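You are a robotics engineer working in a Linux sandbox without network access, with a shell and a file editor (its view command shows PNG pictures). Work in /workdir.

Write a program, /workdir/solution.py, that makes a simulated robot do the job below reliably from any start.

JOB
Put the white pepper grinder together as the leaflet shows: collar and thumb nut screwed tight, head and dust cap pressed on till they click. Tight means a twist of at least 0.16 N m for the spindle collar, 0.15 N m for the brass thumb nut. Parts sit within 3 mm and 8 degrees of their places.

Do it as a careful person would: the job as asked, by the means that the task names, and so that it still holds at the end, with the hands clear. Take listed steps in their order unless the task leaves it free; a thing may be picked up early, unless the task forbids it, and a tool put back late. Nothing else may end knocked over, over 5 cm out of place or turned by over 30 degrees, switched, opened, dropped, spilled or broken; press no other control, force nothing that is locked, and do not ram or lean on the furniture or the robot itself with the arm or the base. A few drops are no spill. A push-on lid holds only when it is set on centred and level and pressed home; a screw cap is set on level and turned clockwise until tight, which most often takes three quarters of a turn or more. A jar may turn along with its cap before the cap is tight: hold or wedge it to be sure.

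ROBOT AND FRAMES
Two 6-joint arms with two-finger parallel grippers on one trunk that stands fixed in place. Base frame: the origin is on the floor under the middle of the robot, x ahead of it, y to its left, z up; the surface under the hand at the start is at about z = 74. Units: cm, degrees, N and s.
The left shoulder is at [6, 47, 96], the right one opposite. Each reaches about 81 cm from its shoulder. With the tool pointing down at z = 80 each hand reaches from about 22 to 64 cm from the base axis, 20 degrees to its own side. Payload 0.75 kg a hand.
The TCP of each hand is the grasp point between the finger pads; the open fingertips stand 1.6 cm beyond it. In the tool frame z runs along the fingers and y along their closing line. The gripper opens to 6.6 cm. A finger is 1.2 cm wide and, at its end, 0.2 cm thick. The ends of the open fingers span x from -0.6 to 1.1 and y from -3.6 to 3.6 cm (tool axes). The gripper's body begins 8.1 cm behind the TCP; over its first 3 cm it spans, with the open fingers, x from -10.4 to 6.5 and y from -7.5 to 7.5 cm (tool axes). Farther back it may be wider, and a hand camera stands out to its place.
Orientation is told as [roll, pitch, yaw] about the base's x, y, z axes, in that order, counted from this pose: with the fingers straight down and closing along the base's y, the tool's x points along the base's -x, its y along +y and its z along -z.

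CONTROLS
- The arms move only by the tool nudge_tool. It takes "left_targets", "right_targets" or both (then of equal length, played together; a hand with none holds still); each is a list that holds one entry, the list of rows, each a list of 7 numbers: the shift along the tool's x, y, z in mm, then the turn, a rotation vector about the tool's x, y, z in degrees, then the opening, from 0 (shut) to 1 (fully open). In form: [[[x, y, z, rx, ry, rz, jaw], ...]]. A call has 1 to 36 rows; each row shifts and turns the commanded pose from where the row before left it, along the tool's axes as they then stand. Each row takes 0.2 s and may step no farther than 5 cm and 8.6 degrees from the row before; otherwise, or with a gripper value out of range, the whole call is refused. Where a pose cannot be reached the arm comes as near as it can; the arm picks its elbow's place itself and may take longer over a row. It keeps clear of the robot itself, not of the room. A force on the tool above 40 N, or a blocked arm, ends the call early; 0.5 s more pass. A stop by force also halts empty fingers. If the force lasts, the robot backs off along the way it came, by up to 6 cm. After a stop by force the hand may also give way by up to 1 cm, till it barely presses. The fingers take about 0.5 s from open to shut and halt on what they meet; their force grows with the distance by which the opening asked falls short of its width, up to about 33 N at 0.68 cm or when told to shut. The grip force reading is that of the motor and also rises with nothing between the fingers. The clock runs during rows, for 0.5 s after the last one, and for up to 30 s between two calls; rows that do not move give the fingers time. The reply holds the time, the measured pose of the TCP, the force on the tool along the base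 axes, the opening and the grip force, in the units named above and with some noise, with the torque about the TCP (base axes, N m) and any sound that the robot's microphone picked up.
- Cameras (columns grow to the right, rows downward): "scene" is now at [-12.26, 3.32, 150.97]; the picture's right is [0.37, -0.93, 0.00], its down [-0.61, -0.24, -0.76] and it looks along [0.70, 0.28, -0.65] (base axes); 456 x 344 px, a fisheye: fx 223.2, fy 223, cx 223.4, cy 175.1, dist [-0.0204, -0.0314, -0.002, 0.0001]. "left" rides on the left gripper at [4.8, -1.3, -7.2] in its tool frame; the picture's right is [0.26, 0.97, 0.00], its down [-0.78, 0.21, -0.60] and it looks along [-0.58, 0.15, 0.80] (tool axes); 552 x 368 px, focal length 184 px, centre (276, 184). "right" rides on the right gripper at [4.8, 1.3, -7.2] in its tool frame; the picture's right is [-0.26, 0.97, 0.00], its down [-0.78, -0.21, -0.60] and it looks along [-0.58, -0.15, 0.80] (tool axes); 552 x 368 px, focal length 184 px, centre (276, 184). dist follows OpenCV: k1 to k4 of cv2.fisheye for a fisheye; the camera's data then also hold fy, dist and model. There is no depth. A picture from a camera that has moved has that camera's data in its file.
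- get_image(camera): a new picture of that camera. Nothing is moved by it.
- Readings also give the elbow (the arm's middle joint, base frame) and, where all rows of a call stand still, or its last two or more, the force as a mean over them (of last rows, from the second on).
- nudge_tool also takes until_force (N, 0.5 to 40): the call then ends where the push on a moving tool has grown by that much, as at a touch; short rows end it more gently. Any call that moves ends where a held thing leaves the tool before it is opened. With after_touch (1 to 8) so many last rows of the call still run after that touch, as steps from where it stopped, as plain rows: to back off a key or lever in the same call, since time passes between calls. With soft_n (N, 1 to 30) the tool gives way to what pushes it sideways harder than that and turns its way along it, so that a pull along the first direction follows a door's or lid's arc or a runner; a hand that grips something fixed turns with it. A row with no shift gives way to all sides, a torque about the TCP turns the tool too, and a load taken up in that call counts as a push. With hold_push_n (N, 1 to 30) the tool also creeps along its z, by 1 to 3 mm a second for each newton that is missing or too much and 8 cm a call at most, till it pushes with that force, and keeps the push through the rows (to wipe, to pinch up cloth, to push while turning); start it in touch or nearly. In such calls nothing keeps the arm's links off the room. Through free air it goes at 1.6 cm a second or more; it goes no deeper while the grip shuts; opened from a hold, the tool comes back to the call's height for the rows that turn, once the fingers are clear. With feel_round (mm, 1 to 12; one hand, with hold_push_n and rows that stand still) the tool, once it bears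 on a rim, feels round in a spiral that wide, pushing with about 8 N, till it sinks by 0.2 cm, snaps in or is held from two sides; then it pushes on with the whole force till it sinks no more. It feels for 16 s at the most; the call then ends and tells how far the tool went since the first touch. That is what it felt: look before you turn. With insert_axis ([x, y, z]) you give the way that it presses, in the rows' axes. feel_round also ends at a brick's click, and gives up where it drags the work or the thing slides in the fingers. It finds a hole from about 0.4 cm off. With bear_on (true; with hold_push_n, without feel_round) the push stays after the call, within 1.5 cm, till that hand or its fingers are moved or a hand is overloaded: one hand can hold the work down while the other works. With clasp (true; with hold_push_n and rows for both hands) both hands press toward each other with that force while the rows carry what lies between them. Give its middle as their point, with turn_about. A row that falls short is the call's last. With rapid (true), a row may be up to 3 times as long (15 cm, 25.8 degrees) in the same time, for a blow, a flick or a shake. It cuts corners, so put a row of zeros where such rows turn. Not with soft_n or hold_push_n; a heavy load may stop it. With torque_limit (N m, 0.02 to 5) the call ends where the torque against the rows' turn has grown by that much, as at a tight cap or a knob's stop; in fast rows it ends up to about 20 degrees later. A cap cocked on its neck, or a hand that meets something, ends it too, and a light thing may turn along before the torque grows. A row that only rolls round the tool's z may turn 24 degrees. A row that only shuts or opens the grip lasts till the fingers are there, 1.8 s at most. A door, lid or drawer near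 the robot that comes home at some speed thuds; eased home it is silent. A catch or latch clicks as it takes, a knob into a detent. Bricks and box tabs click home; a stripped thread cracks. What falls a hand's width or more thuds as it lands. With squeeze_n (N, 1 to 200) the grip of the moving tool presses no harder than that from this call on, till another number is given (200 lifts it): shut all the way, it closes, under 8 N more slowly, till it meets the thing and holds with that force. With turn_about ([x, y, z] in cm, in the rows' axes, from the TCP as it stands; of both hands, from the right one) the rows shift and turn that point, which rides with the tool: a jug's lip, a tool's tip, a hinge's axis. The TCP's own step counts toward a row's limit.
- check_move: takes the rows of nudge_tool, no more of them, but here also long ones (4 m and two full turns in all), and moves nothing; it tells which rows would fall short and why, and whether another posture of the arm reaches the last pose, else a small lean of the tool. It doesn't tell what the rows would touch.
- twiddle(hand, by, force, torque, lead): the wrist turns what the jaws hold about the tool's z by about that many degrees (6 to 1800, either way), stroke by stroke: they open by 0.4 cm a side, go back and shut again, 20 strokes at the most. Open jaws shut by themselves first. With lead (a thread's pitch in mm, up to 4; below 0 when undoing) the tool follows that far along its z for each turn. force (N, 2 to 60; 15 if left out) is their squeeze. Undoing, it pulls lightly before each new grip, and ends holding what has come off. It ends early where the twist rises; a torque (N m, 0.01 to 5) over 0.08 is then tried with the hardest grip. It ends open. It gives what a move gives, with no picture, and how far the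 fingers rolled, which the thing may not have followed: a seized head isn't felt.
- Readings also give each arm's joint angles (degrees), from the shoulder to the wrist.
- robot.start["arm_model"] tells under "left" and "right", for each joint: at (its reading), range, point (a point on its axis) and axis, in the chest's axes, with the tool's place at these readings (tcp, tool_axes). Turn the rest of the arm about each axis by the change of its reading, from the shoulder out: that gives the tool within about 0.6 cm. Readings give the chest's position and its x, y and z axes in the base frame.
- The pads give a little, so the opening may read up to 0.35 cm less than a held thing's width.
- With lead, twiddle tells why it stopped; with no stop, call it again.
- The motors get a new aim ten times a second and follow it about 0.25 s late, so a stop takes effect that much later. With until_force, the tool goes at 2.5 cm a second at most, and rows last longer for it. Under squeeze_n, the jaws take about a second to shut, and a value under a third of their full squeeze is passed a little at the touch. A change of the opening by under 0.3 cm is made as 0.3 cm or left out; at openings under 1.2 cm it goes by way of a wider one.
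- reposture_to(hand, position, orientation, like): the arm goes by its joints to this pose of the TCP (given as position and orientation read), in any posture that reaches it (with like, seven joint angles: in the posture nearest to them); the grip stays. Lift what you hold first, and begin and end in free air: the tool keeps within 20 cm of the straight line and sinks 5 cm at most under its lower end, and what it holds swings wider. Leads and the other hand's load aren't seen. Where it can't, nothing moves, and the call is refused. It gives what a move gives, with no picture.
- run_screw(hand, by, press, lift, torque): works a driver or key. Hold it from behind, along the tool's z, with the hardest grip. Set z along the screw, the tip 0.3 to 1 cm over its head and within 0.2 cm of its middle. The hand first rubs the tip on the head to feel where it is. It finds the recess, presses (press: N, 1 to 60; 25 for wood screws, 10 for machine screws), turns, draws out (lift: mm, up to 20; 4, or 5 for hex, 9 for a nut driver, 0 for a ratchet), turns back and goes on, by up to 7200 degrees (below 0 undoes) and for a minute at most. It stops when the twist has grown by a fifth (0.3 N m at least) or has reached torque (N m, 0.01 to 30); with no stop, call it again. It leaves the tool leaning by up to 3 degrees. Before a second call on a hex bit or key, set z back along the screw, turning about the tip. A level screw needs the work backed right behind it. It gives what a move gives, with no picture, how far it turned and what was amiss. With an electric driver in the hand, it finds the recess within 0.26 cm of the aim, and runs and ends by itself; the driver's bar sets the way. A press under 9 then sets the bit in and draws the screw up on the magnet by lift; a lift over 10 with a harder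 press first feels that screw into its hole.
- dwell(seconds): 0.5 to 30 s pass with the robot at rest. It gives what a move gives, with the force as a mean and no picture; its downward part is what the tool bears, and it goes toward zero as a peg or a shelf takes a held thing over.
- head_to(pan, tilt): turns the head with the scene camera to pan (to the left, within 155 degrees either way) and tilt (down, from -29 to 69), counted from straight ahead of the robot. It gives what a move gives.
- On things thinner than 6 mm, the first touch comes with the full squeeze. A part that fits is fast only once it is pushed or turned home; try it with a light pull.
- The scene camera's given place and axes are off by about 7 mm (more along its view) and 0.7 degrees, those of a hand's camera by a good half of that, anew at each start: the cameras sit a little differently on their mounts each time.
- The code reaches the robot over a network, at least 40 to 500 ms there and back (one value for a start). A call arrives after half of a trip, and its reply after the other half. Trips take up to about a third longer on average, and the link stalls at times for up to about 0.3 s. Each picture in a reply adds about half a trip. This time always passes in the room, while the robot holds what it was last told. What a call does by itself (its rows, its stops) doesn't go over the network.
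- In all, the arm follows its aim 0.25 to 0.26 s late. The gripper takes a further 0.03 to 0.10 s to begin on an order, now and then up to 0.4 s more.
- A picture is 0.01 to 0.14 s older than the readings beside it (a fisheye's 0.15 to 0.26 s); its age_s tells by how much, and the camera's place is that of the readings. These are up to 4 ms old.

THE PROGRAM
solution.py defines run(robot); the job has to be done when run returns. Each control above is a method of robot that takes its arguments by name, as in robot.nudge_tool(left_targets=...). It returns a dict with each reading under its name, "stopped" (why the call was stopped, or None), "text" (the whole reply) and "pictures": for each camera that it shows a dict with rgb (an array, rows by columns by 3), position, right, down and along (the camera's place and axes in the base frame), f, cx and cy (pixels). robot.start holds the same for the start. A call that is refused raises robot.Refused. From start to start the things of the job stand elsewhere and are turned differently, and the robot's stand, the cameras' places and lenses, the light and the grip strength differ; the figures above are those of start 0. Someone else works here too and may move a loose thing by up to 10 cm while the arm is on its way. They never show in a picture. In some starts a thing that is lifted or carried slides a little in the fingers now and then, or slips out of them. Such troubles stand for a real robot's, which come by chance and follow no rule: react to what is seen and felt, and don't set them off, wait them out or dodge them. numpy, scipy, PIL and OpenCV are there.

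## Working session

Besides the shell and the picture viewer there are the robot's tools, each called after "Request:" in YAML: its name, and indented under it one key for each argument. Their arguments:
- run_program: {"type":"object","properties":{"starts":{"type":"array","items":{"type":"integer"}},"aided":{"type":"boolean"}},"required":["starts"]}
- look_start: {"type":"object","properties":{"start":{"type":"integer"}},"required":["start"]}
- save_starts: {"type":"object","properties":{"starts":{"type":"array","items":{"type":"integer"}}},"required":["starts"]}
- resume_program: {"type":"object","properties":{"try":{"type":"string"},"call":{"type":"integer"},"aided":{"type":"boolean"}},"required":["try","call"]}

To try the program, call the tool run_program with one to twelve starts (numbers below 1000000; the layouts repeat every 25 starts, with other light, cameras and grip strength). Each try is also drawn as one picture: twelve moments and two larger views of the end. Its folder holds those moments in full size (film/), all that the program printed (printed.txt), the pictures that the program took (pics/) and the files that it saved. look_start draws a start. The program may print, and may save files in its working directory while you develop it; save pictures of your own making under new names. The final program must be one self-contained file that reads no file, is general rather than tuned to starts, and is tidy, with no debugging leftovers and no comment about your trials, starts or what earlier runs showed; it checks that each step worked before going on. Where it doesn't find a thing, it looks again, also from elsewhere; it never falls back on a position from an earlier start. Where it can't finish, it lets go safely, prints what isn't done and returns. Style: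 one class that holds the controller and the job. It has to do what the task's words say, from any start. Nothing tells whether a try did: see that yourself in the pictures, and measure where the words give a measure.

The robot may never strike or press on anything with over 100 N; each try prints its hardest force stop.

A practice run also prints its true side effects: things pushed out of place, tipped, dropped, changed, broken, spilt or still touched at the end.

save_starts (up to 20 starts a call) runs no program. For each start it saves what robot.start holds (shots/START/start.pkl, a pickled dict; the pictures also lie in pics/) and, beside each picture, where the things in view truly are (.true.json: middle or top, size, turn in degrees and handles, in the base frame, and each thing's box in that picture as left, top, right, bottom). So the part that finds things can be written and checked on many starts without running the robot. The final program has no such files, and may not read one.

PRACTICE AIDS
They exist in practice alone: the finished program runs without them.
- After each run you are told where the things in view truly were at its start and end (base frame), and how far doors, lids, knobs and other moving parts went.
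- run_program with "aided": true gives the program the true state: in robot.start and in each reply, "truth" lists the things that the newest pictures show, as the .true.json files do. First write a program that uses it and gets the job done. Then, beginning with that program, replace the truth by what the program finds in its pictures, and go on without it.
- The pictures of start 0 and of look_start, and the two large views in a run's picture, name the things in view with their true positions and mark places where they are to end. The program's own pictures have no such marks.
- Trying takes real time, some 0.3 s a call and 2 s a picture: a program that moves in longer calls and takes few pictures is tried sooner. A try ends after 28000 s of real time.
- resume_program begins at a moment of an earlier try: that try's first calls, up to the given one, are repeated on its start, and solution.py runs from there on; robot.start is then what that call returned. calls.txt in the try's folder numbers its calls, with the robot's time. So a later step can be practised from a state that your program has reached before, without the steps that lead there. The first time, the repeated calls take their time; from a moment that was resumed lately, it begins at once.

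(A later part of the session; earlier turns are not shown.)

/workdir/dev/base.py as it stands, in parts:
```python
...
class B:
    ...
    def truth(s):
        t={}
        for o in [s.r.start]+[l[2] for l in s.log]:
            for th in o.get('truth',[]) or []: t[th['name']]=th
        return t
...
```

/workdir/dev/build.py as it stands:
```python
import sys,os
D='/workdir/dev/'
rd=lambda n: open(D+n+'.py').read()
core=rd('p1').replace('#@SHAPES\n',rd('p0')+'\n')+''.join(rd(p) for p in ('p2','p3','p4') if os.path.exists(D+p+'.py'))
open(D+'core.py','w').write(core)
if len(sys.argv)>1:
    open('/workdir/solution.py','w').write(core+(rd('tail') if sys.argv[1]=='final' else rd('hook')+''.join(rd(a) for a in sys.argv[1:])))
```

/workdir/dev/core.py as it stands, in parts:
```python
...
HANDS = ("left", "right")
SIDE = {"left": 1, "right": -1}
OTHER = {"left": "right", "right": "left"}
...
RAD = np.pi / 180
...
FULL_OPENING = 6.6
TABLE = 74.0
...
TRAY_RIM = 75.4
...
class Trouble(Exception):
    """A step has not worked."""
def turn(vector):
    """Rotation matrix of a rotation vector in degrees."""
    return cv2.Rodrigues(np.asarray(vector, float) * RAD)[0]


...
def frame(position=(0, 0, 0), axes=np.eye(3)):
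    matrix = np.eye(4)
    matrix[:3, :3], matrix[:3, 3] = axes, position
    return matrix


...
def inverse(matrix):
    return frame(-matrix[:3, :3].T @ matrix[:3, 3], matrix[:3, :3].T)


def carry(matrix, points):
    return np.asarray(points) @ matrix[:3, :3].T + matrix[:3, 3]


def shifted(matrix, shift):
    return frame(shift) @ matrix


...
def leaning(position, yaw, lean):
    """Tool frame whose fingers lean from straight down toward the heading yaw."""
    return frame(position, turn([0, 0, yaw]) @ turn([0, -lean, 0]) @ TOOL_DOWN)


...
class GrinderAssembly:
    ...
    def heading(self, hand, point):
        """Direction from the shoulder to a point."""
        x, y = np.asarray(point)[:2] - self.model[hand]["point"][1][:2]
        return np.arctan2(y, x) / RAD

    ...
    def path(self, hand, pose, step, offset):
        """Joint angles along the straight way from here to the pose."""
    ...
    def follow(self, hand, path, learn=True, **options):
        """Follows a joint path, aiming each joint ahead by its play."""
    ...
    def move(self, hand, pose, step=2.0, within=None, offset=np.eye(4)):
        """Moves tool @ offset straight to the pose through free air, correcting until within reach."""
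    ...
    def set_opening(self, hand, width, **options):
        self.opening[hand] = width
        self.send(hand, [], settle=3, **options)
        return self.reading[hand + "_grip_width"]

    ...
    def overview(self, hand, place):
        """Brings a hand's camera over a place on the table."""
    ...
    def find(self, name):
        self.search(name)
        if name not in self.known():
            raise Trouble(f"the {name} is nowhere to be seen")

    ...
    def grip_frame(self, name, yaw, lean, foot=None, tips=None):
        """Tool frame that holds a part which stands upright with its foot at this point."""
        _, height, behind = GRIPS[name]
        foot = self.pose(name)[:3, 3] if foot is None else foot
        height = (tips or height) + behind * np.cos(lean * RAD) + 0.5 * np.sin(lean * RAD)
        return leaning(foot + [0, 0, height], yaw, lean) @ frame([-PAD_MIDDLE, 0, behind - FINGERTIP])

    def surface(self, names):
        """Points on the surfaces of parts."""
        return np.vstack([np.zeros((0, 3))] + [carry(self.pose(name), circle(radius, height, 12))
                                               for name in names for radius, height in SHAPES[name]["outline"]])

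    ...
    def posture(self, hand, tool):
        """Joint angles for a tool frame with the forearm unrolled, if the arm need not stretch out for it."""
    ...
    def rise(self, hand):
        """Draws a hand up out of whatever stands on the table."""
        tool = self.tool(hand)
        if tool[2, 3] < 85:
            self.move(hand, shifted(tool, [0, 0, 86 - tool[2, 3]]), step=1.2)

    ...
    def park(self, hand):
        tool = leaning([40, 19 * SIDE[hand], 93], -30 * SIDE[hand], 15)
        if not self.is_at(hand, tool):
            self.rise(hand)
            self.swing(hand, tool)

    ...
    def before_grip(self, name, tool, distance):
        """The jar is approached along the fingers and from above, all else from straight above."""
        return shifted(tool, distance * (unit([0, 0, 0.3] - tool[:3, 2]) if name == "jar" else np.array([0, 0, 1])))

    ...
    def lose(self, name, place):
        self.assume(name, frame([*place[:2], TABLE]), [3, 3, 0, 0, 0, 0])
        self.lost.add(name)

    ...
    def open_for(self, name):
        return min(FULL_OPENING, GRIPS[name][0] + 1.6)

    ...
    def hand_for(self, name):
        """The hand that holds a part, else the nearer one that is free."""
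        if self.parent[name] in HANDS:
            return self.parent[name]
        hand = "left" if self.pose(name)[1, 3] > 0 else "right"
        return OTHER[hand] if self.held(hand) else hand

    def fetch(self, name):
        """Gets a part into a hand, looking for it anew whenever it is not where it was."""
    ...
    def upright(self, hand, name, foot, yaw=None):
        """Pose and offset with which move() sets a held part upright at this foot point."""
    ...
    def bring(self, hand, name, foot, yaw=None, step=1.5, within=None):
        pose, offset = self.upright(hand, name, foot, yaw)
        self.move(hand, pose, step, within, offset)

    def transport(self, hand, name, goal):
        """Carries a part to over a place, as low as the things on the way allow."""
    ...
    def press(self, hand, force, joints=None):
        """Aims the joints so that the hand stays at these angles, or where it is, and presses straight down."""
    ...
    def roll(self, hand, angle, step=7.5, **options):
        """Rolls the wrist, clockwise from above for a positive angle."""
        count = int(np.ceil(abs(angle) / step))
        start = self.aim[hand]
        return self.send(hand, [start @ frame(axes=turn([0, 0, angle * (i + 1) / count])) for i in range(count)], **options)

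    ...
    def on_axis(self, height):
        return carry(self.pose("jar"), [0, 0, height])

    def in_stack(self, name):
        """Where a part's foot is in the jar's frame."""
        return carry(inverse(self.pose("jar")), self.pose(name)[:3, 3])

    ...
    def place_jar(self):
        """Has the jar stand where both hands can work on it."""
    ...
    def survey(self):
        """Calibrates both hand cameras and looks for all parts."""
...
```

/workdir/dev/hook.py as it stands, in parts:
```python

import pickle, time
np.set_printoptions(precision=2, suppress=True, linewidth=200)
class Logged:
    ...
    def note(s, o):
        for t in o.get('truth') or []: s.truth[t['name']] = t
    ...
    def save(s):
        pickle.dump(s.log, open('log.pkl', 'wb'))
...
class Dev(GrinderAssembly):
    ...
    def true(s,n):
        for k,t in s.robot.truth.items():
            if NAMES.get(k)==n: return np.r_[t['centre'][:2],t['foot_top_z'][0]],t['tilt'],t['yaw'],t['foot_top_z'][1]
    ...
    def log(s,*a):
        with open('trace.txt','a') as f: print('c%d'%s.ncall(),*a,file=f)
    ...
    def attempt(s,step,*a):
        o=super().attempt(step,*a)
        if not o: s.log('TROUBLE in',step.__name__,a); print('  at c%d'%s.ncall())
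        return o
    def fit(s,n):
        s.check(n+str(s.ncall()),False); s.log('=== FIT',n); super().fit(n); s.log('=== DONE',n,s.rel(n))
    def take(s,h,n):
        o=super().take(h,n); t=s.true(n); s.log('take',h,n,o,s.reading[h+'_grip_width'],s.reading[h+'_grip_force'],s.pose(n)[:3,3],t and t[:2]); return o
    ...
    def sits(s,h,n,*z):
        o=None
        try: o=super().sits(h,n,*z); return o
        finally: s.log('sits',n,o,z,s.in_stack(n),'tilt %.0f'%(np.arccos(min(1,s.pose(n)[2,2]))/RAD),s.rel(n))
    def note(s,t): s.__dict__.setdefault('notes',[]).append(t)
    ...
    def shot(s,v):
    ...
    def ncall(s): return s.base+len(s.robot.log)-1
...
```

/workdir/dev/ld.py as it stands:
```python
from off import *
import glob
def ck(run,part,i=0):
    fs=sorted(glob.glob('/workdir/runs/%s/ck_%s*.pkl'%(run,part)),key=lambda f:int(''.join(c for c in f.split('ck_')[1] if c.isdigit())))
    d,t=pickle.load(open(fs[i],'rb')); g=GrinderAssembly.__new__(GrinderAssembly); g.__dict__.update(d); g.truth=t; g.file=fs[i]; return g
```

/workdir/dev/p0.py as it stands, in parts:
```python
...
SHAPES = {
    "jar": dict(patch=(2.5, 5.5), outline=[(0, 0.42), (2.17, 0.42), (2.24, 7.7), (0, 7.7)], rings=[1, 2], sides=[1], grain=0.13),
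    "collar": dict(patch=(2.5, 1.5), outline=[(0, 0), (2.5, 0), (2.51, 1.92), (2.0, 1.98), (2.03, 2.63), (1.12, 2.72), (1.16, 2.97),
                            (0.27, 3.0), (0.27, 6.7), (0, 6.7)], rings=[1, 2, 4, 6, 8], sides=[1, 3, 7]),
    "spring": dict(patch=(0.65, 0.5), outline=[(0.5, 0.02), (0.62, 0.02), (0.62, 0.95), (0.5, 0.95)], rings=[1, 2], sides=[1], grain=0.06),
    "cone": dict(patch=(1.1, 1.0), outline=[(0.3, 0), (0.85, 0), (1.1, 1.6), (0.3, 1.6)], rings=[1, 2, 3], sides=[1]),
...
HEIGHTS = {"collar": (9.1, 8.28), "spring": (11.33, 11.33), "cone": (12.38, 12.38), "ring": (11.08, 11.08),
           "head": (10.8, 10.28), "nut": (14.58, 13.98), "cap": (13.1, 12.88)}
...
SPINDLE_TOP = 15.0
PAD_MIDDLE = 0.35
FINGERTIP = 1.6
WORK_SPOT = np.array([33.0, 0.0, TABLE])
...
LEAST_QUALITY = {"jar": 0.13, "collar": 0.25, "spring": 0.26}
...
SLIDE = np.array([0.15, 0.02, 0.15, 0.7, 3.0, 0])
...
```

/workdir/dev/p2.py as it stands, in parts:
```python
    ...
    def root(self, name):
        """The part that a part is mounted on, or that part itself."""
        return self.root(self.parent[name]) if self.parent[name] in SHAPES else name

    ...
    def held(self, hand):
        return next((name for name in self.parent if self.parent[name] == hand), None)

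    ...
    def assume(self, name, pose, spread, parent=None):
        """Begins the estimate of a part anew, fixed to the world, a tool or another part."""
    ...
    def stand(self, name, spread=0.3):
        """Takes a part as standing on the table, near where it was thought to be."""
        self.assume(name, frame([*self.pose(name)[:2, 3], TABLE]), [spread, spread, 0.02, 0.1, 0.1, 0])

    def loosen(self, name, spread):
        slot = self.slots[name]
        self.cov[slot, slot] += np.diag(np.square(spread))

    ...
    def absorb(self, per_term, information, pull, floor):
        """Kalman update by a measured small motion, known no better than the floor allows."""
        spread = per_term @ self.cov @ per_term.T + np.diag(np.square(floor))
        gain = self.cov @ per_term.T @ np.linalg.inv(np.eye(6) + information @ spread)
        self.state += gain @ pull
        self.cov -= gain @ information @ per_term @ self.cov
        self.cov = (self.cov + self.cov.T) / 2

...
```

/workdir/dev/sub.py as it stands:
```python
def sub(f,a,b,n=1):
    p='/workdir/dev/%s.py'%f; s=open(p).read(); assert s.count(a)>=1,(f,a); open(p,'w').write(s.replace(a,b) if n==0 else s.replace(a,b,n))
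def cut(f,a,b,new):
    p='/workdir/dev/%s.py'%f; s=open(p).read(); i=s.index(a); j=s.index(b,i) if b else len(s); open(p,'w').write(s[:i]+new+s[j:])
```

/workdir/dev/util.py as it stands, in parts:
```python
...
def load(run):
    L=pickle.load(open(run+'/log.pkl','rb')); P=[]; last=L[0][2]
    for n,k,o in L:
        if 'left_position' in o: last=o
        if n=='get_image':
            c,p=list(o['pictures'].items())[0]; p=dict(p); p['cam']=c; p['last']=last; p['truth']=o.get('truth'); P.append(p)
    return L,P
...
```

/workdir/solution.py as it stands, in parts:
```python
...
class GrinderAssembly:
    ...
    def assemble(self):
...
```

```bash
cd /workdir; python - <<'E'
import cv2,numpy as np
def crop(f,x0,y0,w,h,sc):
    im=cv2.imread(f)[::-1,::-1]; return cv2.resize(im[y0:y0+h,x0:x0+w],None,fx=sc,fy=sc,interpolation=cv2.INTER_CUBIC)
import glob
def near(run,c,h):
    fs=sorted(glob.glob('runs/%s/pics/*_%s.png'%(run,h))); return min(fs,key=lambda f:abs(int(f.split('/')[-1][:3])-c))
ims=[]
for run,c in (('030_start127',271),('030_start127',275),('030_start132',250),('030_start125',253)):
    f=near(run,c,'left'); print(f); ims.append(crop(f,190,110,180,160,2.2))
a=np.hstack(ims[:3])
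f=near('030_start131',28,'left'); print(f)
b=cv2.imread('start0/pics/000_scene.png'); print(b.shape)
cv2.imwrite('/tmp/m.png',a)
E
ls runs/00*/ | head -40; ls runs | head -30 | tr '\n' ' '
```

```text
runs/030_start127/pics/271_left.png
runs/030_start127/pics/276_left.png
runs/030_start132/pics/251_left.png
runs/030_start125/pics/252_left.png
runs/030_start131/pics/029_left.png
(344, 456, 3)
runs/002_start1/:
pics

runs/003_start0/:
calls.txt
film
film.png
log.pkl
pics
printed.txt
solution.py

runs/004_start0/:
calls.txt
film
film.png
log.pkl
pics
printed.txt
solution.py

runs/005_start1/:
calls.txt
film
film.png
pics
printed.txt
solution.py

runs/006_start1/:
calls.txt
film
film.png
log.pkl
pics
printed.txt
solution.py

runs/007_start0/:
calls.txt
002_start1 003_start0 004_start0 005_start1 006_start1 007_start0 007_start1 007_start2 007_start3 008_start0 008_start2 009_start25 009_start27 009_start29 009_start35 010_start25 010_start27 011_start1 012_start1 013_start1 014_start1 015_start1 016_start1 017_start1 018_start1 019_start1 020_start1 021_start1 022_start1 023_start1 
```

View /tmp/m.png

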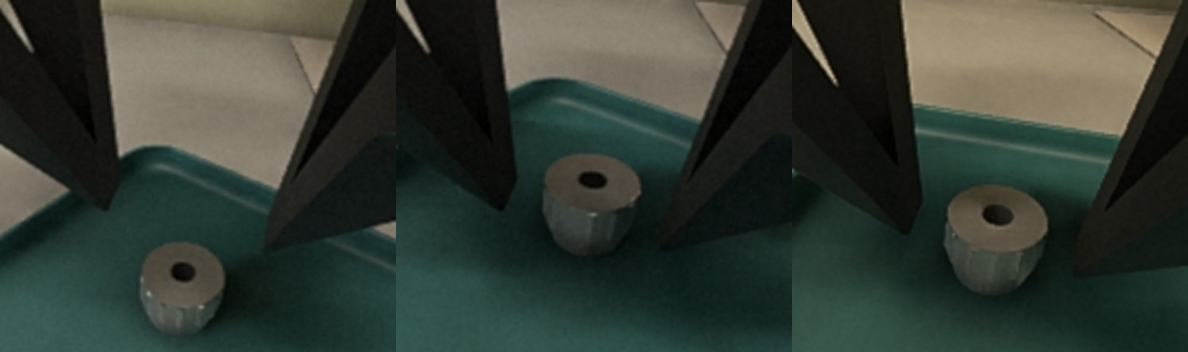

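```bash
cd /workdir; python - <<'E'
import cv2,numpy as np,glob
def pic(run,v):
    fs=[f for f in sorted(glob.glob('runs/%s/pics/*.png'%run)) if not f.split('/')[-1].startswith('000')]
    return cv2.imread(fs[v+2])[::-1,::-1]
ims=[]
for run,v in (('030_start127',77),('030_start127',78),('030_start125',69)):
    ims.append(cv2.resize(pic(run,v)[110:270,190:370],None,fx=2.2,fy=2.2,interpolation=cv2.INTER_CUBIC))
a=np.hstack(ims)
b=cv2.resize(pic('030_start131',5)[0:200,100:500],None,fx=2.97,fy=2.97,interpolation=cv2.INTER_CUBIC)
cv2.imwrite('/tmp/m.png',np.vstack([a,b[:,:a.shape[1]]]))
E
ls runs/004_start0/pics runs/003_start0/pics | tr '\n' ' '
```

```text
runs/003_start0/pics: 000_left.json 000_left.png 000_right.json 000_right.png 000_scene.json 000_scene.png 002_right.json 002_right.png 004_right.json 004_right.png 007_right.json 007_right.png 009_right.json 009_right.png 012_right.json 012_right.png 016_right.json 016_right.png 020_right.json 020_right.png 022_right.json 022_right.png 025_left.json 025_left.png 028_left.json 028_left.png 031_left.json 031_left.png 033_left.json 033_left.png  runs/004_start0/pics: 000_left.json 000_left.png 000_right.json 000_right.png 000_scene.json 000_scene.png 053_right.json 053_right.png 056_right.json 056_right.png 058_right.json 058_right.png 060_right.json 060_right.png 063_right.json 063_right.png 065_right.json 065_right.png 070_left.json 070_left.png 073_left.json 073_left.png 075_left.json 075_left.png 077_left.json 077_left.png 080_left.json 080_left.png 
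```

View /tmp/m.png

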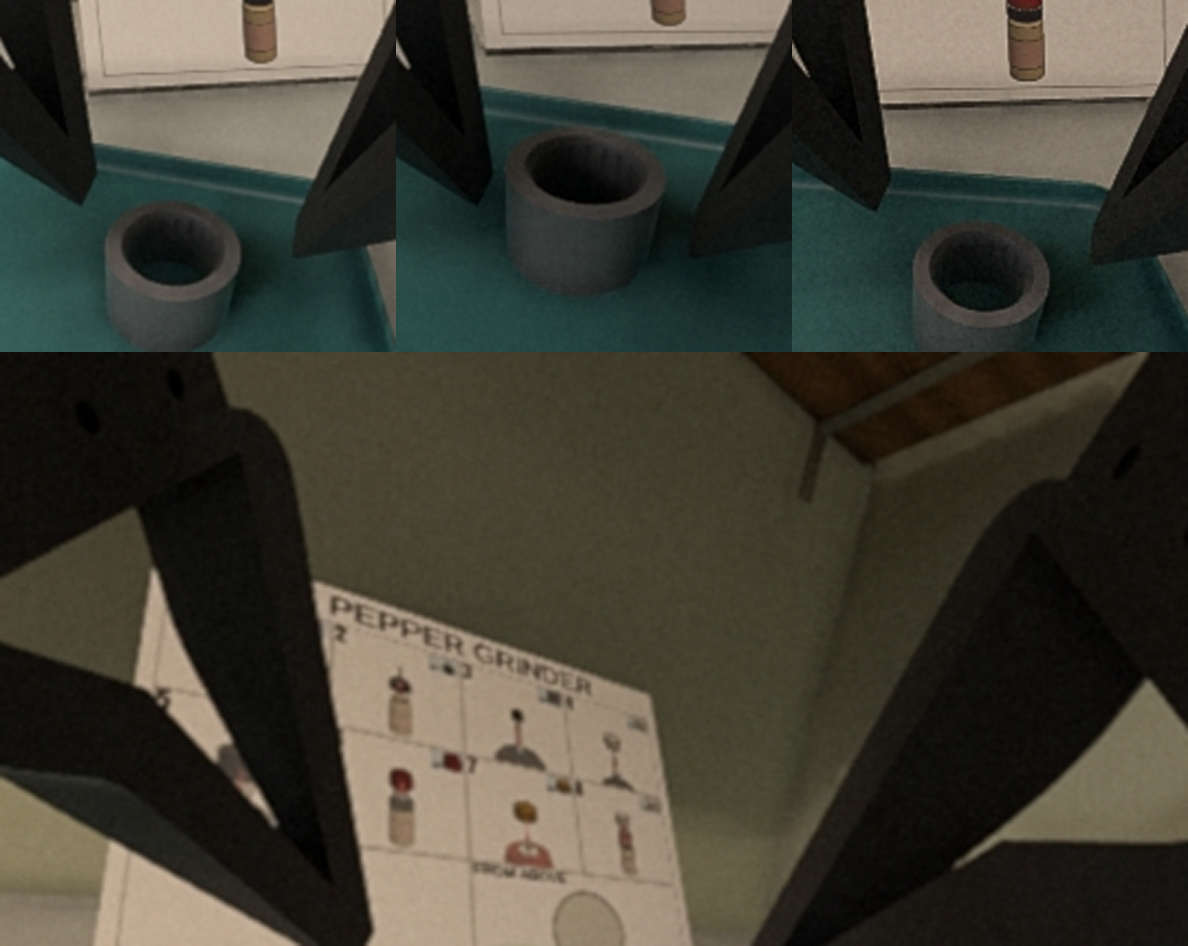

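```bash
cd /workdir/dev; cp -r /workdir/dev /workdir/dev_bak030; cat > /tmp/a.py <<'E'
import sys; sys.path.insert(0,'/workdir/dev')
from ld import *
np.set_printoptions(precision=0)
g=ck('030_start130','nut',1)
for h in HANDS:
  for p in [(36,18),(32,20),(40,14),(56,24),(28,8)]:
    p=np.array([p[0],p[1]*SIDE[h],76.])
    out=[]
    for lean in (46,-25,-38):
        q=g.posture(h,leaning(p,g.heading(h,p),lean)); out.append(str(q))
    print(h,p,*out)
h='right'
for p in [(36,-18),(56,-24)]:
  p=np.array([*p,76.])
  for lean in (46,0,-38):
    print(p,lean,[ (s,None if q is None else int(q[4])) for s in range(-180,181,30) for q in [g.posture(h,leaning(p,g.heading(h,p)+s,lean))]])
# tray extents
import glob
for d in sorted(glob.glob('/workdir/runs/030*')):
    L=pickle.load(open(d+'/log.pkl','rb')); print([(t['name'][:4],t['centre'][:2],t['yaw']) for t in L[0][2]['truth'] if 'tray' in t['name']])
print([(t['name'],t['centre'],t['size']) for t in L[0][2]['truth']])
E
python /tmp/a.py
```

```text
left [36. 18. 76.] [ 42.  30. 137.   4. -33.  -0.] [42. 46. 81.  6. 77. -2.] [42. 56. 66.  6. 95. -2.]
left [32. 20. 76.] [ 44.  28. 145.   4. -40.  -1.] [44. 40. 94.  6. 70. -2.] [44. 49. 81.  6. 87. -2.]
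left [40. 14. 76.] [ 42.  33. 125.   4. -25.   0.] [43. 57. 59.  6. 88. -2.] None
left [56. 24. 76.] [ 23.  41. 106.   1. -13.   4.] None None
left [28.  8. 76.] [ 59.  31. 131.   5. -29.  -0.] [59. 51. 70.  6. 82. -2.] [ 59.  62.  52.   6. 102.  -2.]
right [ 36. -18.  76.] [ 44.  30. 137.  -1. -32.   3.] [44. 47. 81. -1. 79.  4.] [44. 56. 66. -1. 97.  4.]
right [ 32. -20.  76.] [ 46.  29. 145.  -1. -39.   3.] [46. 41. 94. -1. 72.  4.] [46. 49. 82. -1. 89.  4.]
right [ 40. -14.  76.] [ 44.  34. 125.  -0. -24.   3.] [44. 57. 59. -1. 90.  4.] None
right [ 56. -24.  76.] [ 25.  40. 107.  -0. -13.   3.] None None
right [28. -8. 76.] [ 61.  32. 130.  -0. -28.   3.] [61. 52. 70. -1. 84.  4.] [ 61.  63.  52.  -1. 105.   4.]
[ 36. -18.  76.] 46 [(-180, None), (-150, None), (-120, None), (-90, None), (-60, None), (-30, -34), (0, -32), (30, -34), (60, None), (90, None), (120, None), (150, None), (180, None)]
[ 36. -18.  76.] 0 [(-180, 43), (-150, 43), (-120, 43), (-90, 43), (-60, 43), (-30, 43), (0, 43), (30, 43), (60, 43), (90, 43), (120, 43), (150, 43), (180, 43)]
[ 36. -18.  76.] -38 [(-180, None), (-150, None), (-120, 42), (-90, 60), (-60, 78), (-30, 91), (0, 96), (30, 91), (60, 79), (90, 61), (120, 42), (150, None), (180, None)]
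[ 56. -24.  76.] 46 [(-180, None), (-150, None), (-120, None), (-90, None), (-60, None), (-30, -26), (0, -12), (30, -26), (60, None), (90, None), (120, None), (150, None), (180, None)]
[ 56. -24.  76.] 0 [(-180, 65), (-150, 65), (-120, 64), (-90, 64), (-60, 64), (-30, 64), (0, 64), (30, 64), (60, 64), (90, 65), (120, 65), (150, 65), (180, 65)]
[ 56. -24.  76.] -38 [(-180, None), (-150, 25), (-120, 50), (-90, 77), (-60, None), (-30, None), (0, None), (30, None), (60, None), (90, 77), (120, 50), (150, 25), (180, None)]
[('purp', [54.8, -20.7], -87.0)]
[('purp', [56.2, -16.7], -88.0), ('teal', [56.4, 34.5], -115.0)]
[('purp', [55.0, -14.6], -107.0), ('teal', [56.0, 31.4], -98.0)]
[('teal', [56.7, 21.4], -106.0)]
[('purp', [55.5, -25.3], -91.0), ('teal', [56.1, 20.9], -91.0)]
[('purp', [55.1, -14.6], -99.0), ('teal', [57.6, 34.6], -118.0)]
[('purp', [54.3, -16.5], -92.0), ('teal', [56.7, 33.0], -108.0)]
[('teal', [55.4, 19.3], -88.0), ('purp', [54.7, -28.6], -79.0)]
[('purp', [57.0, -26.0], -77.0)]
[('purp', [56.1, -17.2], -85.0)]
[('purp', [54.3, -26.7], -89.0)]
[('purp', [55.7, -27.1], -89.0)]
[('white pepper jar', [62.0, 6.7, 78.8], [5.0, 5.0, 9.7]), ('coil spring', [51.8, 28.9, 74.9], [1.3, 1.3, 1.0]), ('cone burr', [59.8, 28.7, 75.2], [2.2, 2.2, 1.6]), ('ring burr', [59.5, 20.2, 75.5], [3.5, 3.5, 2.2]), ('spindle collar', [51.5, 20.4, 77.7], [5.0, 5.0, 6.7]), ('grinder head', [51.6, -23.2, 76.2], [5.0, 5.0, 3.6]), ('brass thumb nut', [55.8, -31.6, 75.1], [2.4, 2.4, 1.5]), ('dust cap', [60.1, -23.0, 75.9], [5.2, 5.2, 3.1]), ('purple tray', [55.7, -27.1, 74.7], [20.0, 20.0, 1.4])]
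```

```bash
cd /workdir; nproc; free -g | head -2; df -h /workdir | tail -1; cat runs/030_start130/pics/$(ls runs/030_start130/pics | grep json | sed -n 8p); echo
cat > dev/snap.py <<'E'
# snap.py RUN : replays a run with its own solution.py and dumps the state before every look to RUN/snaps.pkl
import sys,pickle,glob,json,os,importlib.util,numpy as np,cv2
cv2.setNumThreads(1)
run='/workdir/runs/'+sys.argv[1]; L=pickle.load(open(run+'/log.pkl','rb'))
fs=sorted([f for f in glob.glob(run+'/pics/*.png') if not os.path.basename(f).startswith('000_')],key=lambda f:int(os.path.basename(f).split('_')[0]))
spec=importlib.util.spec_from_file_location('sol',run+'/solution.py'); M=importlib.util.module_from_spec(spec); spec.loader.exec_module(M)
class End(BaseException): pass
class Fake:
    class Refused(Exception): pass
    start=L[0][2]; i=0; p=0; truth={}
    def __getattr__(s,n):
        def f(**k):
            if s.i+1>=len(L): raise End
            m,_,o=L[s.i+1]
            if m!=n:
                if n=='reposture_to': raise s.Refused
                print('diverged',s.i,m,n); raise End
            s.i+=1
            for t in o.get('truth') or []: s.truth[t['name']]=t
            if n=='get_image':
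                f=fs[s.p]; s.p+=1; s.file=f; j=json.load(open(f[:-4]+'.json'))
                if 'pictures' not in o: o=dict(o,pictures={k['camera']:dict({a:np.array(b) if isinstance(b,list) else b for a,b in j.items()},rgb=cv2.imread(f)[...,::-1])})
                s.shot={a:b for a,b in o['pictures'][k['camera']].items() if a!='rgb'}
            return o
        return f
S=[]
class G(M.GrinderAssembly):
    def look(s,hand,seek=()):
        d=pickle.dumps({k:v for k,v in s.__dict__.items() if k not in('robot','solid','rims','finger')}); o=super().look(hand,seek)
        S.append(dict(state=d,hand=hand,seek=list(seek),file=s.robot.file,shot=s.robot.shot,call=s.robot.i,truth=dict(s.robot.truth),found=o,by=sys._getframe(1).f_code.co_name,by2=sys._getframe(2).f_code.co_name)); return o
try: G(Fake()).assemble()
except End: pass
pickle.dump(S,open(run+'/snaps.pkl','wb')); print(sys.argv[1],len(S))
E
export OMP_NUM_THREADS=1 OPENBLAS_NUM_THREADS=1; time (ls runs | grep ^030 | xargs -P 4 -n1 python dev/snap.py 2>&1 | grep -v "^the " | tail -30)
```

```text
2
               total        used        free      shared  buff/cache   available
Mem:               3           0           3           0           0           3
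/dev/vda        252G  4.5G   77G   6% /
{"position": [42.49, 11.56, 98.06], "right": [0.4342, 0.8906, -0.1349], "down": [0.5839, -0.1642, 0.795], "along": [0.686, -0.4239, -0.5913], "f": 184.3, "cx": 276.0, "cy": 184.0, "age_s": 0.07}
Still running in the background as job /tmp/bash_jobs.1000/61d14d9342ce (pid 5855).
```

```bash
cd /workdir/dev; cat sub.py; cat > /tmp/e1.py <<'E'
from sub import sub,cut
# ---- constants
cut('p0','# Width at the grip','# Heights of a part\'s foot over','''# Width at the grip, least height of the fingertips over the part's lowest point, how far
# behind the tips the part's axis crosses the pads, and the height of its waist.
GRIPS = {"jar": (5.0, 4.6, 1.2, 5.0), "collar": (5.0, 0.4, 0.6, 1.0), "spring": (1.3, 0.2, 0.4, 0.5),
         "cone": (2.2, 0.4, 0.6, 1.0), "ring": (3.5, 0.4, 0.6, 1.1), "head": (5.0, 0.5, 0.7, 1.3),
         "nut": (2.4, 0.25, 0.4, 0.6), "cap": (5.2, 0.6, 0.7, 1.5)}
LEANS = (20, 25, 30, 12, 38, 0, 46)
JAR_LEANS = (45, 52, 40, 60, 68, 76)
# Leans for a part that has to be turned over, and the tilts at which a part can lie.
TUMBLE_LEANS = (46, -38, 30, -20, 15, 0)
TILTS = {"jar": (), "collar": (90, 115), "spring": (90,), "cone": (81, 180), "ring": (90,),
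         "head": (90, 180), "nut": (90, 180), "cap": (90, 180)}

''')
sub('p0','"spring": (11.33, 11.33), "cone": (12.38, 12.38), "ring": (11.08, 11.08)','"spring": (11.35, 11.35), "cone": (12.45, 12.45), "ring": (11.15, 11.15)')
sub('p0','''outline=[(0, 0.03), (1.22, 0.03), (1.23, 1.08), (0.9, 1.52), (0, 1.52)], rings=[1, 2, 3], sides=[1])''','''outline=[(0.3, 0.03), (1.22, 0.03), (1.23, 1.08), (0.9, 1.52), (0, 1.52), (0, 1.1), (0.3, 1.1)], rings=[0, 1, 2, 3], sides=[1])''')
sub('p0','''outline=[(0, 0), (2.6, 0), (2.6, 3.02), (0, 3.02)], rings=[1, 2], sides=[1])''','''outline=[(2.3, 0), (2.6, 0), (2.6, 3.02), (0, 3.02), (0, 2.7), (2.3, 2.7)], rings=[0, 1, 2], sides=[1])''')
sub('p0','rings=[1, 2, 4, 5], sides=[1, 3]','rings=[0, 1, 2, 4, 5], sides=[1, 3]')
# ---- helpers
sub('p1','''def project(view, points):''','''def lowest(name, pose):
    """Height of a part's lowest point."""
    radius, height = np.transpose(SHAPES[name]["outline"])
    return pose[2, 3] + ((height - height.min()) * pose[2, 2] - radius * np.hypot(*pose[:2, 2])).min()


def waist(name, pose):
    return carry(pose, [0, 0, GRIPS[name][3]])


def resting(name, place, tilt=0, yaw=0):
    """Pose of a part that rests on the ground, its waist over a place and its top tilted toward yaw."""
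    pose = frame(axes=turn([0, 0, yaw]) @ turn([0, tilt, 0]))
    return shifted(pose, np.subtract(place, [*waist(name, pose)[:2], lowest(name, pose)]))


def yaw_and_lean(tool):
    """Undoes leaning()."""
    yaw = np.arctan2(-tool[0, 1], tool[1, 1]) / RAD
    ahead, _, up = turn([0, 0, -yaw]) @ tool[:3, 2]
    return yaw, np.arctan2(ahead, -up) / RAD


def project(view, points):''')
sub('p2','''    def known(self):''','''    def fallen(self, name):
        return self.pose(name)[2, 2] < 0.7

    def footing(self, name):
        """A part's frame, or a level frame under it if it is not upright."""
        pose = self.pose(name)
        return frame([*waist(name, pose)[:2], lowest(name, pose)]) if self.fallen(name) else pose

    def known(self):''')
# ---- look
sub('p3','''                merit = fit["quality"] - 0.008 * fit["surprise"]
                found[name] = merit > LEAST_QUALITY.get(name, 0.33) and fit["surprise"] < 25
                if found[name]:
                    self.absorb(*fit["update"])
''','''                found[name] = self.accept(name, fit)
''')
sub('p3','''    def discover(self, view, name):''','''    def accept(self, name, fit):
        """Takes a fit in, unless it is poor, far from the estimate, or has a part sunk into the stack."""
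        if fit["quality"] - 0.008 * fit["surprise"] < LEAST_QUALITY.get(name, 0.33) or fit["surprise"] > 25:
            return False
        before = self.state.copy(), self.cov.copy()
        self.absorb(*fit["update"])
        if self.parent[name] == "jar" and self.in_stack(name)[2] < HEIGHTS[name][1] - 0.45:
            self.state, self.cov = before
            return False
        return True

    def discover(self, view, name):''')
# ---- grips
cut('p3','    def grip_frame(','    def surface(','''    def grip_frame(self, name, yaw, lean, pose=None):
        """Tool frame that holds a part, where it is or at a given pose."""
        _, tips, behind, _ = GRIPS[name]
        pose = self.pose(name) if pose is None else pose
        point = waist(name, pose)
        point[2] = max(point[2], lowest(name, pose) + tips + behind * np.cos(lean * RAD) + 0.5 * abs(np.sin(lean * RAD)))
        return leaning(point, yaw, lean) @ frame([-PAD_MIDDLE, 0, behind - FINGERTIP])

''')
cut('p3','    def choose_grip(','    def before_grip(','''    def tumble(self, name, yaw, lean):
        """The lean that brings a part, gripped like this, nearest to upright, and the tilt that it then settles at."""
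        ahead, _, up = turn([0, 0, -yaw]) @ self.pose(name)[:3, 2]
        for goal in (0, *TILTS[name]):
            for side in (1, -1):
                exact = lean + (np.arctan2(ahead, up) / RAD - side * goal + 180) % 360 - 180
                possible = np.clip(exact, min(TUMBLE_LEANS), max(TUMBLE_LEANS))
                if abs(possible - exact) < (14 if goal else 34):
                    return possible, goal
        return lean, 180

    def grip_options(self, hand, name):
        """Headings and leans from which a part can be gripped, each with its cost."""
        pose = self.pose(name)
        heading = self.heading(hand, pose[:3, 3])
        yaws = heading + np.arange(-90, 91, 15)
        if abs(pose[2, 2]) < 0.7:
            yaws = np.arctan2(pose[1, 2], pose[0, 2]) / RAD + np.array([0, 180])
        leans = TUMBLE_LEANS if self.fallen(name) else JAR_LEANS if name == "jar" else LEANS
        for yaw in yaws:
            swing = abs((yaw - heading + 180) % 360 - 180)
            for rank, lean in enumerate(leans):
                left = self.tumble(name, yaw, lean)[1] if self.fallen(name) else 0
                yield swing / 60 + 0.2 * rank + left / 45, swing, yaw, lean

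    def choose_grip(self, hand, name):
        """Heading and lean at which the open hand reaches a part with most room."""
        obstacles = self.obstacles(name)
        own = self.surface([part for part in self.known() if name in (part, self.root(part))])
        options = []
        for cost, swing, yaw, lean in self.grip_options(hand, name):
            tool = self.grip_frame(name, yaw, lean)
            way = [self.before_grip(name, tool, distance) for distance in (0, 2, 4, 7, 10)]
            room = min(self.clearance(pose, self.opening[hand], obstacles) for pose in way)
            room = min(room, self.clearance(tool, self.opening[hand], own, fingers=False) + 0.5)
            options.append((cost - 2 * min(room, 1.2) - 6 * min(room, 0.3), room, swing, yaw, lean, way))
        for _, room, swing, yaw, lean, way in sorted(options, key=lambda option: option[0]):
            postures = [self.posture(hand, pose) if room > -0.35 else None for pose in (way[0], way[-1])]
            if all(joints is not None and (swing < 5 or abs(joints[4]) > 24) for joints in postures):
                return yaw, lean
        raise Trouble(f"the {hand} hand has no way to take the {name}")

''')
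sub('p3','''and from its body to the level of the trays' rims."""''','''and from its body to the table."""''')
sub('p3','''        lowest = tool[2, 3] + np.minimum''','''        bottom = tool[2, 3] + np.minimum''')
sub('p3','return min(distance.min(), lowest - TRAY_RIM)','return min(distance.min(), bottom - self.ground(tool[:3, 3]))')
sub('p3','''    def clearance(self''','''    def ground(self, point):
        """Height that the hand has to keep over near a point: a tray may stand there, or none."""
        return TRAY_RIM if point[0] > TRAYS_BEGIN else TABLE

    def clearance(self''')
sub('p0','ROBOT_FRONT =','TRAYS_BEGIN = 38\nROBOT_FRONT =')
cut('p3','    def upright(','    def bring(','''    def upright(self, hand, name, foot, yaw=None):
        """Pose and offset with which move() sets the footing of a held part level at this point."""
        offset = inverse(self.tool(hand)) @ self.footing(name)
        across = offset[:3, :3].T @ [0, 1, 0]
        offset = offset @ frame(axes=turn([0, 0, np.arctan2(-across[0], across[1]) / RAD]))
        return frame(foot, turn([0, 0, yaw_and_lean(self.tool(hand))[0] if yaw is None else yaw])), offset

''')
sub('p3','''        start, yaw = self.pose(name)[:3, 3], self.heading(hand, goal)
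        pose, offset = self.upright(hand, name, start)
        first = np.arctan2(pose[1, 0], pose[0, 0]) / RAD
''','''        start, yaw = self.footing(name)[:3, 3], self.heading(hand, goal)
        offset, first = self.upright(hand, name, start)[1], yaw_and_lean(self.tool(hand))[0]
        first = yaw + (first - yaw + 180) % 360 - 180
''')
cut('p3','    def put_down(','    def press(','''    def free_spot(self, hand, name):
        """A place on the bare table with room for the hand at all leans."""
        def room(place):
            tools = [leaning(place + [0, 0, 2.5], self.heading(hand, place), lean) for lean in TUMBLE_LEANS]
            return min(self.clearance(tool, FULL_OPENING, obstacles) for tool in tools)

        obstacles = self.obstacles(name)
        places = [np.array([x, y * SIDE[hand], TABLE]) for x, y in FREE_SPOTS]
        return max(places, key=lambda place: min(room(place), 1))

    def touch_down(self, hand, name):
        """Lowers a held part until the table bears it, also if it has slid in the fingers."""
        start, way = self.tool(hand), lowest(name, self.pose(name)) - TABLE + 0.4
        for depth in np.linspace(max(way - 2.6, 0), way, int(min(way, 2.6) / 0.5) + 2)[1:]:
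            path = self.path(hand, shifted(start, [0, 0, -depth]), 0.3, np.eye(4))
            if self.follow(hand, path, learn=False) or self.tool(hand)[2, 3] > start[2, 3] - depth + 0.7:
                break
        self.press(hand, 0)

    def put_down(self, hand, name, place):
        """Sets a held part on the bare table, as near to upright as the wrist can turn it, and draws back."""
        self.transport(hand, name, place)
        if self.fallen(name):
            self.turn_over(hand, name, place)
        else:
            self.loosen(name, SLIDE)
            self.look(hand)
            self.bring(hand, name, [*place[:2], min(self.pose(name)[2, 3], TABLE + 2.4)], step=0.6)
        self.touch_down(hand, name)
        if name == "jar":
            self.stand(name)
        else:
            self.lose(name, waist(name, self.pose(name)))
        self.set_opening(hand, self.open_for(name))
        self.look(hand)
        self.move(hand, self.before_grip(name, self.tool(hand), 9), step=0.8)

    def turn_over(self, hand, name, place):
        """Tumbles a held part toward upright, a little above a place."""
        tool = self.tool(hand)
        yaw, lean = yaw_and_lean(tool)
        point, part = waist(name, self.pose(name)), inverse(tool) @ self.pose(name)
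        offset = frame(carry(inverse(tool), point))
        goal = leaning(place + [0, 0, SHAPES[name]["patch"][0] + 2.4], yaw, self.tumble(name, yaw, lean)[0])
        self.move(hand, goal, offset=offset)

''')
sub('p3','''        point, part = waist(name, self.pose(name)), inverse(tool) @ self.pose(name)
        offset = frame(carry(inverse(tool), point))
''','''        offset = frame(carry(inverse(tool), waist(name, self.pose(name))))
''')
sub('p0','TRAYS_BEGIN = 38\n','TRAYS_BEGIN = 38\nFREE_SPOTS = [(33, 19), (32, 24), (30, 15), (30, 29), (27, 21), (36, 15)]\n')
cut('p3','    def fetch(','    def upright(','''    def fetch(self, name):
        """Gets a part into a hand, upright, looking for it anew whenever it is not where it was."""
        for _ in range(6):
            self.find(name)
            hand = self.hand_for(name)
            if self.held(hand) != name:
                apart = {each: np.linalg.norm((self.pose(name) - self.tool(each))[:2, 3]) for each in HANDS}
                if name == "jar" or self.fallen(name) or apart[OTHER[hand]] < 24:
                    self.park(OTHER[hand])
                if apart[hand] > 20 or self.tool(hand)[2, 2] > -0.6:
                    self.park(hand)
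                if not self.take(hand, name):
                    self.lose(name, self.pose(name)[:3, 3])
                    self.move(hand, self.before_grip(name, self.tool(hand), 5), step=1.0)
                    continue
            if not self.fallen(name):
                return hand
            self.put_down(hand, name, self.free_spot(hand, name))
        raise Trouble(f"the {name} cannot be picked up")

''')
sub('p4','self.grip_frame(name, self.heading(hand, self.on_axis(0)), 20, self.on_axis(SPINDLE_TOP + 3))','self.grip_frame(name, self.heading(hand, self.on_axis(0)), 20, frame(self.on_axis(SPINDLE_TOP + 3)))')
sub('p4','''WORK_SPOT if name == "jar" else WORK_SPOT + [7, 12 * SIDE[hand], 0])''','''WORK_SPOT if name == "jar" else self.free_spot(hand, name))''')
sub('p4','''        across = self.tool(hand)[:3, 1]
        tcp = self.pose(name)[:3, 3] + [0, 0, GRIPS[name][1] + FINGERTIP + rise]
        return leaning(tcp, np.arctan2(-across[0], across[1]) / RAD, 0) @ frame([-offset, 0, 0])''','''        tcp = self.pose(name)[:3, 3] + [0, 0, GRIPS[name][1] + FINGERTIP + rise]
        return leaning(tcp, yaw_and_lean(self.tool(hand))[0], 0) @ frame([-offset, 0, 0])''')
sub('p4','def sits(self, hand, name, lowest, highest):','def sits(self, hand, name, low, high):')
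sub('p4','straight and lowest - slack < self.in_stack(name)[2] < highest + slack','straight and low - slack < self.in_stack(name)[2] < high + slack')
E
python /tmp/e1.py && python build.py && python -c "import core"; cat /tmp/bash_jobs.1000/61d14d9342ce/stdout | tail
```

```text
def sub(f,a,b,n=1):
    p='/workdir/dev/%s.py'%f; s=open(p).read(); assert s.count(a)>=1,(f,a); open(p,'w').write(s.replace(a,b) if n==0 else s.replace(a,b,n))
def cut(f,a,b,new):
    p='/workdir/dev/%s.py'%f; s=open(p).read(); i=s.index(a); j=s.index(b,i) if b else len(s); open(p,'w').write(s[:i]+new+s[j:])
2
               total        used        free      shared  buff/cache   available
Mem:               3           0           3           0           0           3
/dev/vda        252G  4.5G   77G   6% /
{"position": [42.49, 11.56, 98.06], "right": [0.4342, 0.8906, -0.1349], "down": [0.5839, -0.1642, 0.795], "along": [0.686, -0.4239, -0.5913], "f": 184.3, "cx": 276.0, "cy": 184.0, "age_s": 0.07}Traceback (most recent call last):
  File "/tmp/e1.py", line 1, in <module>
    from sub import sub,cut
ModuleNotFoundError: No module named 'sub'
```

```bash
cd /workdir/dev; export PYTHONPATH=/workdir/dev; python /tmp/e1.py && python - <<'E'
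from sub import sub,cut
cut('p3','    def ground(self','    def clearance(','')
sub('p3','def clearance(self, tool, opening, points, fingers=True):','def clearance(self, tool, opening, points, ground=TRAY_RIM, fingers=True):')
sub('p3','and from its body to the table."""','and from its body to the level of the ground."""')
sub('p3','bottom - self.ground(tool[:3, 3]))','bottom - ground)')
sub('p0','TRAYS_BEGIN = 38\n','')
sub('p3','self.clearance(tool, FULL_OPENING, obstacles) for tool in tools','self.clearance(tool, FULL_OPENING, obstacles, TABLE) for tool in tools')
sub('p3','''        options = []
        for cost''','''        ground = TRAY_RIM if lowest(name, self.pose(name)) > TABLE + 0.2 else TABLE
        options = []
        for cost''')
sub('p3','self.clearance(pose, self.opening[hand], obstacles) for pose in way','self.clearance(pose, self.opening[hand], obstacles, ground) for pose in way')
sub('p3','own, fingers=False) + 0.5','own, ground, fingers=False) + 0.5')
E
python build.py && python -c "import core"; cat /tmp/bash_jobs.1000/61d14d9342ce/stdout | tail -n +5; ls /workdir/runs/030*/snaps.pkl
```

```text
{"position": [42.49, 11.56, 98.06], "right": [0.4342, 0.8906, -0.1349], "down": [0.5839, -0.1642, 0.795], "along": [0.686, -0.4239, -0.5913], "f": 184.3, "cx": 276.0, "cy": 184.0, "age_s": 0.07}
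/workdir/runs/030_start108/snaps.pkl
/workdir/runs/030_start109/snaps.pkl
/workdir/runs/030_start110/snaps.pkl
/workdir/runs/030_start125/snaps.pkl
/workdir/runs/030_start126/snaps.pkl
/workdir/runs/030_start127/snaps.pkl
/workdir/runs/030_start128/snaps.pkl
/workdir/runs/030_start129/snaps.pkl
/workdir/runs/030_start131/snaps.pkl
/workdir/runs/030_start132/snaps.pkl
/workdir/runs/030_start137/snaps.pklTraceback (most recent call last):
  File "<string>", line 1, in <module>
    import core
  File "/workdir/dev/core.py", line 8, in <module>
    import cv2
ModuleNotFoundError: No module named 'cv2'
```

```bash
cd /workdir/dev; python - <<'E'
from sub import sub,cut
sub('hook','''    def look(s,hand,seek=()):
        f=super().look(hand,seek); s.shot(s.view)''','''    def snap(s):
        return pickle.dumps({k:v for k,v in s.__dict__.items() if k not in('robot','solid','rims','finger','view','snaps')})
    def look(s,hand,seek=()):
        d=s.snap(); f=super().look(hand,seek); s.shot(s.view); o=s.robot.log[-1][2]['pictures'][hand]
        with open('snaps.bin','ab') as file: pickle.dump(dict(state=d,hand=hand,seek=list(seek),png=cv2.imencode('.png',np.asarray(o['rgb']))[1],shot={a:b for a,b in o.items() if a!='rgb'},call=s.ncall(),v=s.pics-1,truth=dict(s.robot.truth),found=f,by=sys._getframe(1).f_code.co_name,by2=sys._getframe(2).f_code.co_name,tag=getattr(s,'tag',None)),file)''')
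sub('hook','import pickle, time','import pickle, time, sys')
E
cat > x31.py <<'E'
class X(Dev):
    forced=None
    def choose_grip(s,h,n):
        return (s.heading(h,s.pose(n)[:3,3]) if abs(s.pose(n)[2,2])>.7 else s.yaw, s.forced) if s.forced is not None else super().choose_grip(h,n)
    def lose(s,n,place):
        P=s.pose(n); t=np.arccos(P[2,2])/RAD; t=min((0,180)+TILTS[n],key=lambda a:abs(a-t)); yaw=np.arctan2(P[1,2],P[0,2])/RAD
        tr=s.true(n); s.log('released',n,'tilt %.0f'%(np.arccos(P[2,2])/RAD),tr)
        s.assume(n,resting(n,[*place[:2],TABLE],t,yaw),[.25,.25,.02,.1,.1,0] if t in(0,180) else [.1,.25,.25,4,4,0])
    def discover(s,v,n): return super().discover(v,n) if n not in s.known() else True
    def look(s,h,seek=()):
        f=super().look(h,seek); return {**f,**{n:True for n in f if s.fallen(n)}}
    def gallery(s,h,n):
        s.tag=n; p=waist(n,s.pose(n)); s.opening[h]=FULL_OPENING
        for sw,lean,up in ((0,20,6),(-70,8,6),(70,8,6),(160,0,8),(-160,0,8),(0,20,10)):
            T=leaning(p+[0,0,up+1],s.heading(h,p)+sw,lean)
            if abs(sw)>100: s.swing(h,leaning(p+[0,0,up+1],s.heading(h,p)+sw/2,lean)); s.roll(h,-sw/2,step=20)
            else: s.swing(h,T)
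            s.look(h)
        s.overview(h,p); s.look(h); s.overview(h,p+[6,6*SIDE[h],0]); s.look(h)
        s.log('state',n,'tilt %.0f'%(np.arccos(s.pose(n)[2,2])/RAD),waist(n,s.pose(n)),s.true(n)); s.tag=None
    def flip(s,h,n,spot):
        s.forced=46; ok=s.take(h,n); s.forced=None; assert ok
        s.transport(h,n,spot); s.yaw=yaw_and_lean(s.tool(h))[0]
        s.move(h,leaning(spot+[0,0,SHAPES[n]['patch'][0]+2.4],s.yaw,-38),offset=frame(carry(inverse(s.tool(h)),waist(n,s.pose(n)))))
        s.touch_down(h,n); s.lose(n,waist(n,s.pose(n))); s.set_opening(h,s.open_for(n)); s.move(h,shifted(s.tool(h),[0,0,9]),step=.8)
    def demo(s,n):
        s.log('=== DEMO',n); home=s.pose(n)[:3,3]; h=s.fetch(n); spot=s.free_spot(h,n)
        s.put_down(h,n,spot); s.gallery(h,n)
        s.flip(h,n,spot); s.gallery(h,n)
        if n not in('collar','spring'): s.flip(h,n,spot); s.gallery(h,n)
        for i in range(3):
            if not s.fallen(n): break
            assert s.take(h,n); s.put_down(h,n,spot)
            if s.fallen(n) and i==0: s.gallery(h,n)
        s.fetch(n); s.transport(h,n,home); s.bring(h,n,home+[0,0,.1],step=.4); s.assume(n,frame(home),[.3,.3,.02,.1,.1,0]); s.set_opening(h,s.open_for(n)); s.rise(h)
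        s.note('%s:%s'%(n,s.true(n)[1]))
def run(robot):
    r = Logged(robot); g = X(r)
    try:
        g.survey(); g.place_jar()
        for n in ('nut','cone','cap','ring','head','spring','collar'):
            try: g.demo(n)
            except (Trouble,AssertionError) as e:
                print(n,'failed',repr(e),g.ncall()); g.forced=None
                for h in HANDS:
                    if g.held(h): g.lose(g.held(h),g.pose(g.held(h))[:3,3])
                    g.attempt(g.clear_hand,h)
    finally:
        r.log=[(n,k,{a:b for a,b in o.items() if a!='pictures'} if i>40 else o) for i,(n,k,o) in enumerate(r.log)]; r.save()
        print(*getattr(g,'notes',[]))
E
python build.py x31; python -c "import core"; cat /tmp/bash_jobs.1000/61d14d9342ce/stdout | tail -n +6
```

```text
The grinder is assembled.
030_start108 143
The grinder is assembled.
030_start110 149
The grinder is assembled.
030_start125 153
The grinder is assembled.
030_start109 170
Not done: cone, ring, head, nut, cap
030_start129 97
The grinder is assembled.
030_start126 146
Not done: jar, collar, spring, cone, ring, head, nut, cap
030_start131 17
The grinder is assembled.
030_start128 161
The grinder is assembled.
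030_start127 167
The grinder is assembled.
030_start132 151
The grinder is assembled.
030_start137 155
Not done: nut, cap
030_start130 177
```

Request:
run_program:
  starts: [150]
  aided: true

```text
start 150: the program crashed; ended at 17 s after 9 calls; force stops 0; side effects: none; picture: runs/031_start150/film.png
truly, at the start (base frame, cm): white pepper jar middle [47.6, -5.7, 78.8], turned 24.0 degrees; coil spring middle [54.1, 26.9, 74.9], turned 74.0 degrees; ring burr middle [59.4, 16.5, 75.5], turned 74.0 degrees; spindle collar middle [51.8, 18.7, 77.7], turned 74.0 degrees; grinder head middle [54.3, -23.6, 76.2], turned 105.0 degrees; brass thumb nut middle [60.3, -30.8, 75.1], turned 105.0 degrees; dust cap middle [62.5, -21.4, 75.9], turned 105.0 degrees; purple tray middle [59.2, -26.4, 74.7], turned -75.0 degrees
truly, at the end (base frame, cm): white pepper jar middle [47.6, -5.7, 78.8], turned 24.0 degrees; coil spring middle [54.1, 26.9, 74.9], turned 74.0 degrees; cone burr middle [61.8, 24.7, 75.2], turned 74.0 degrees; ring burr middle [59.4, 16.5, 75.5], turned 74.0 degrees; spindle collar middle [51.8, 18.7, 77.7], turned 74.0 degrees; grinder head middle [54.3, -23.6, 76.2], turned 105.0 degrees; brass thumb nut middle [60.3, -30.8, 75.1], turned 105.0 degrees; dust cap middle [62.5, -21.4, 75.9], turned 105.0 degrees; teal tray middle [56.7, 21.4, 74.7], turned -106.0 degrees; purple tray middle [59.2, -26.4, 74.7], turned -75.0 degrees

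Traceback (most recent call last):
  File "solution.py", line 1648, in run
    g.survey(); g.place_jar()
    ~~~~~~~~^^
  File "solution.py", line 1424, in survey
    self.search(*SHAPES)
    ~~~~~~~~~~~^^^^^^^^^
  File "solution.py", line 885, in search
    self.look(hand, seek=missing)
    ~~~~~~~~~^^^^^^^^^^^^^^^^^^^^
  File "solution.py", line 1619, in look
    f=super().look(h,seek); return {**f,**{n:True for n in f if s.fallen(n)}}
                                                                ~~~~~~~~^^^
  File "solution.py", line 452, in fallen
    return self.pose(name)[2, 2] < 0.7
           ~~~~~~~~~^^^^^^
  File "solution.py", line 445, in pose
    return self.thing(name)[0]
           ~~~~~~~~~~^^^^^^
  File "solution.py", line 436, in thing
    if self.parent[name]:
       ~~~~~~~~~~~^^^^^^
KeyError: 'head'
```

```bash
cd /workdir/dev; sed -i 's/for n in f if s.fallen(n)}}/for n in f if n in s.parent and s.fallen(n)}}/' x31.py; python build.py x31
```

```text
(no output)
```

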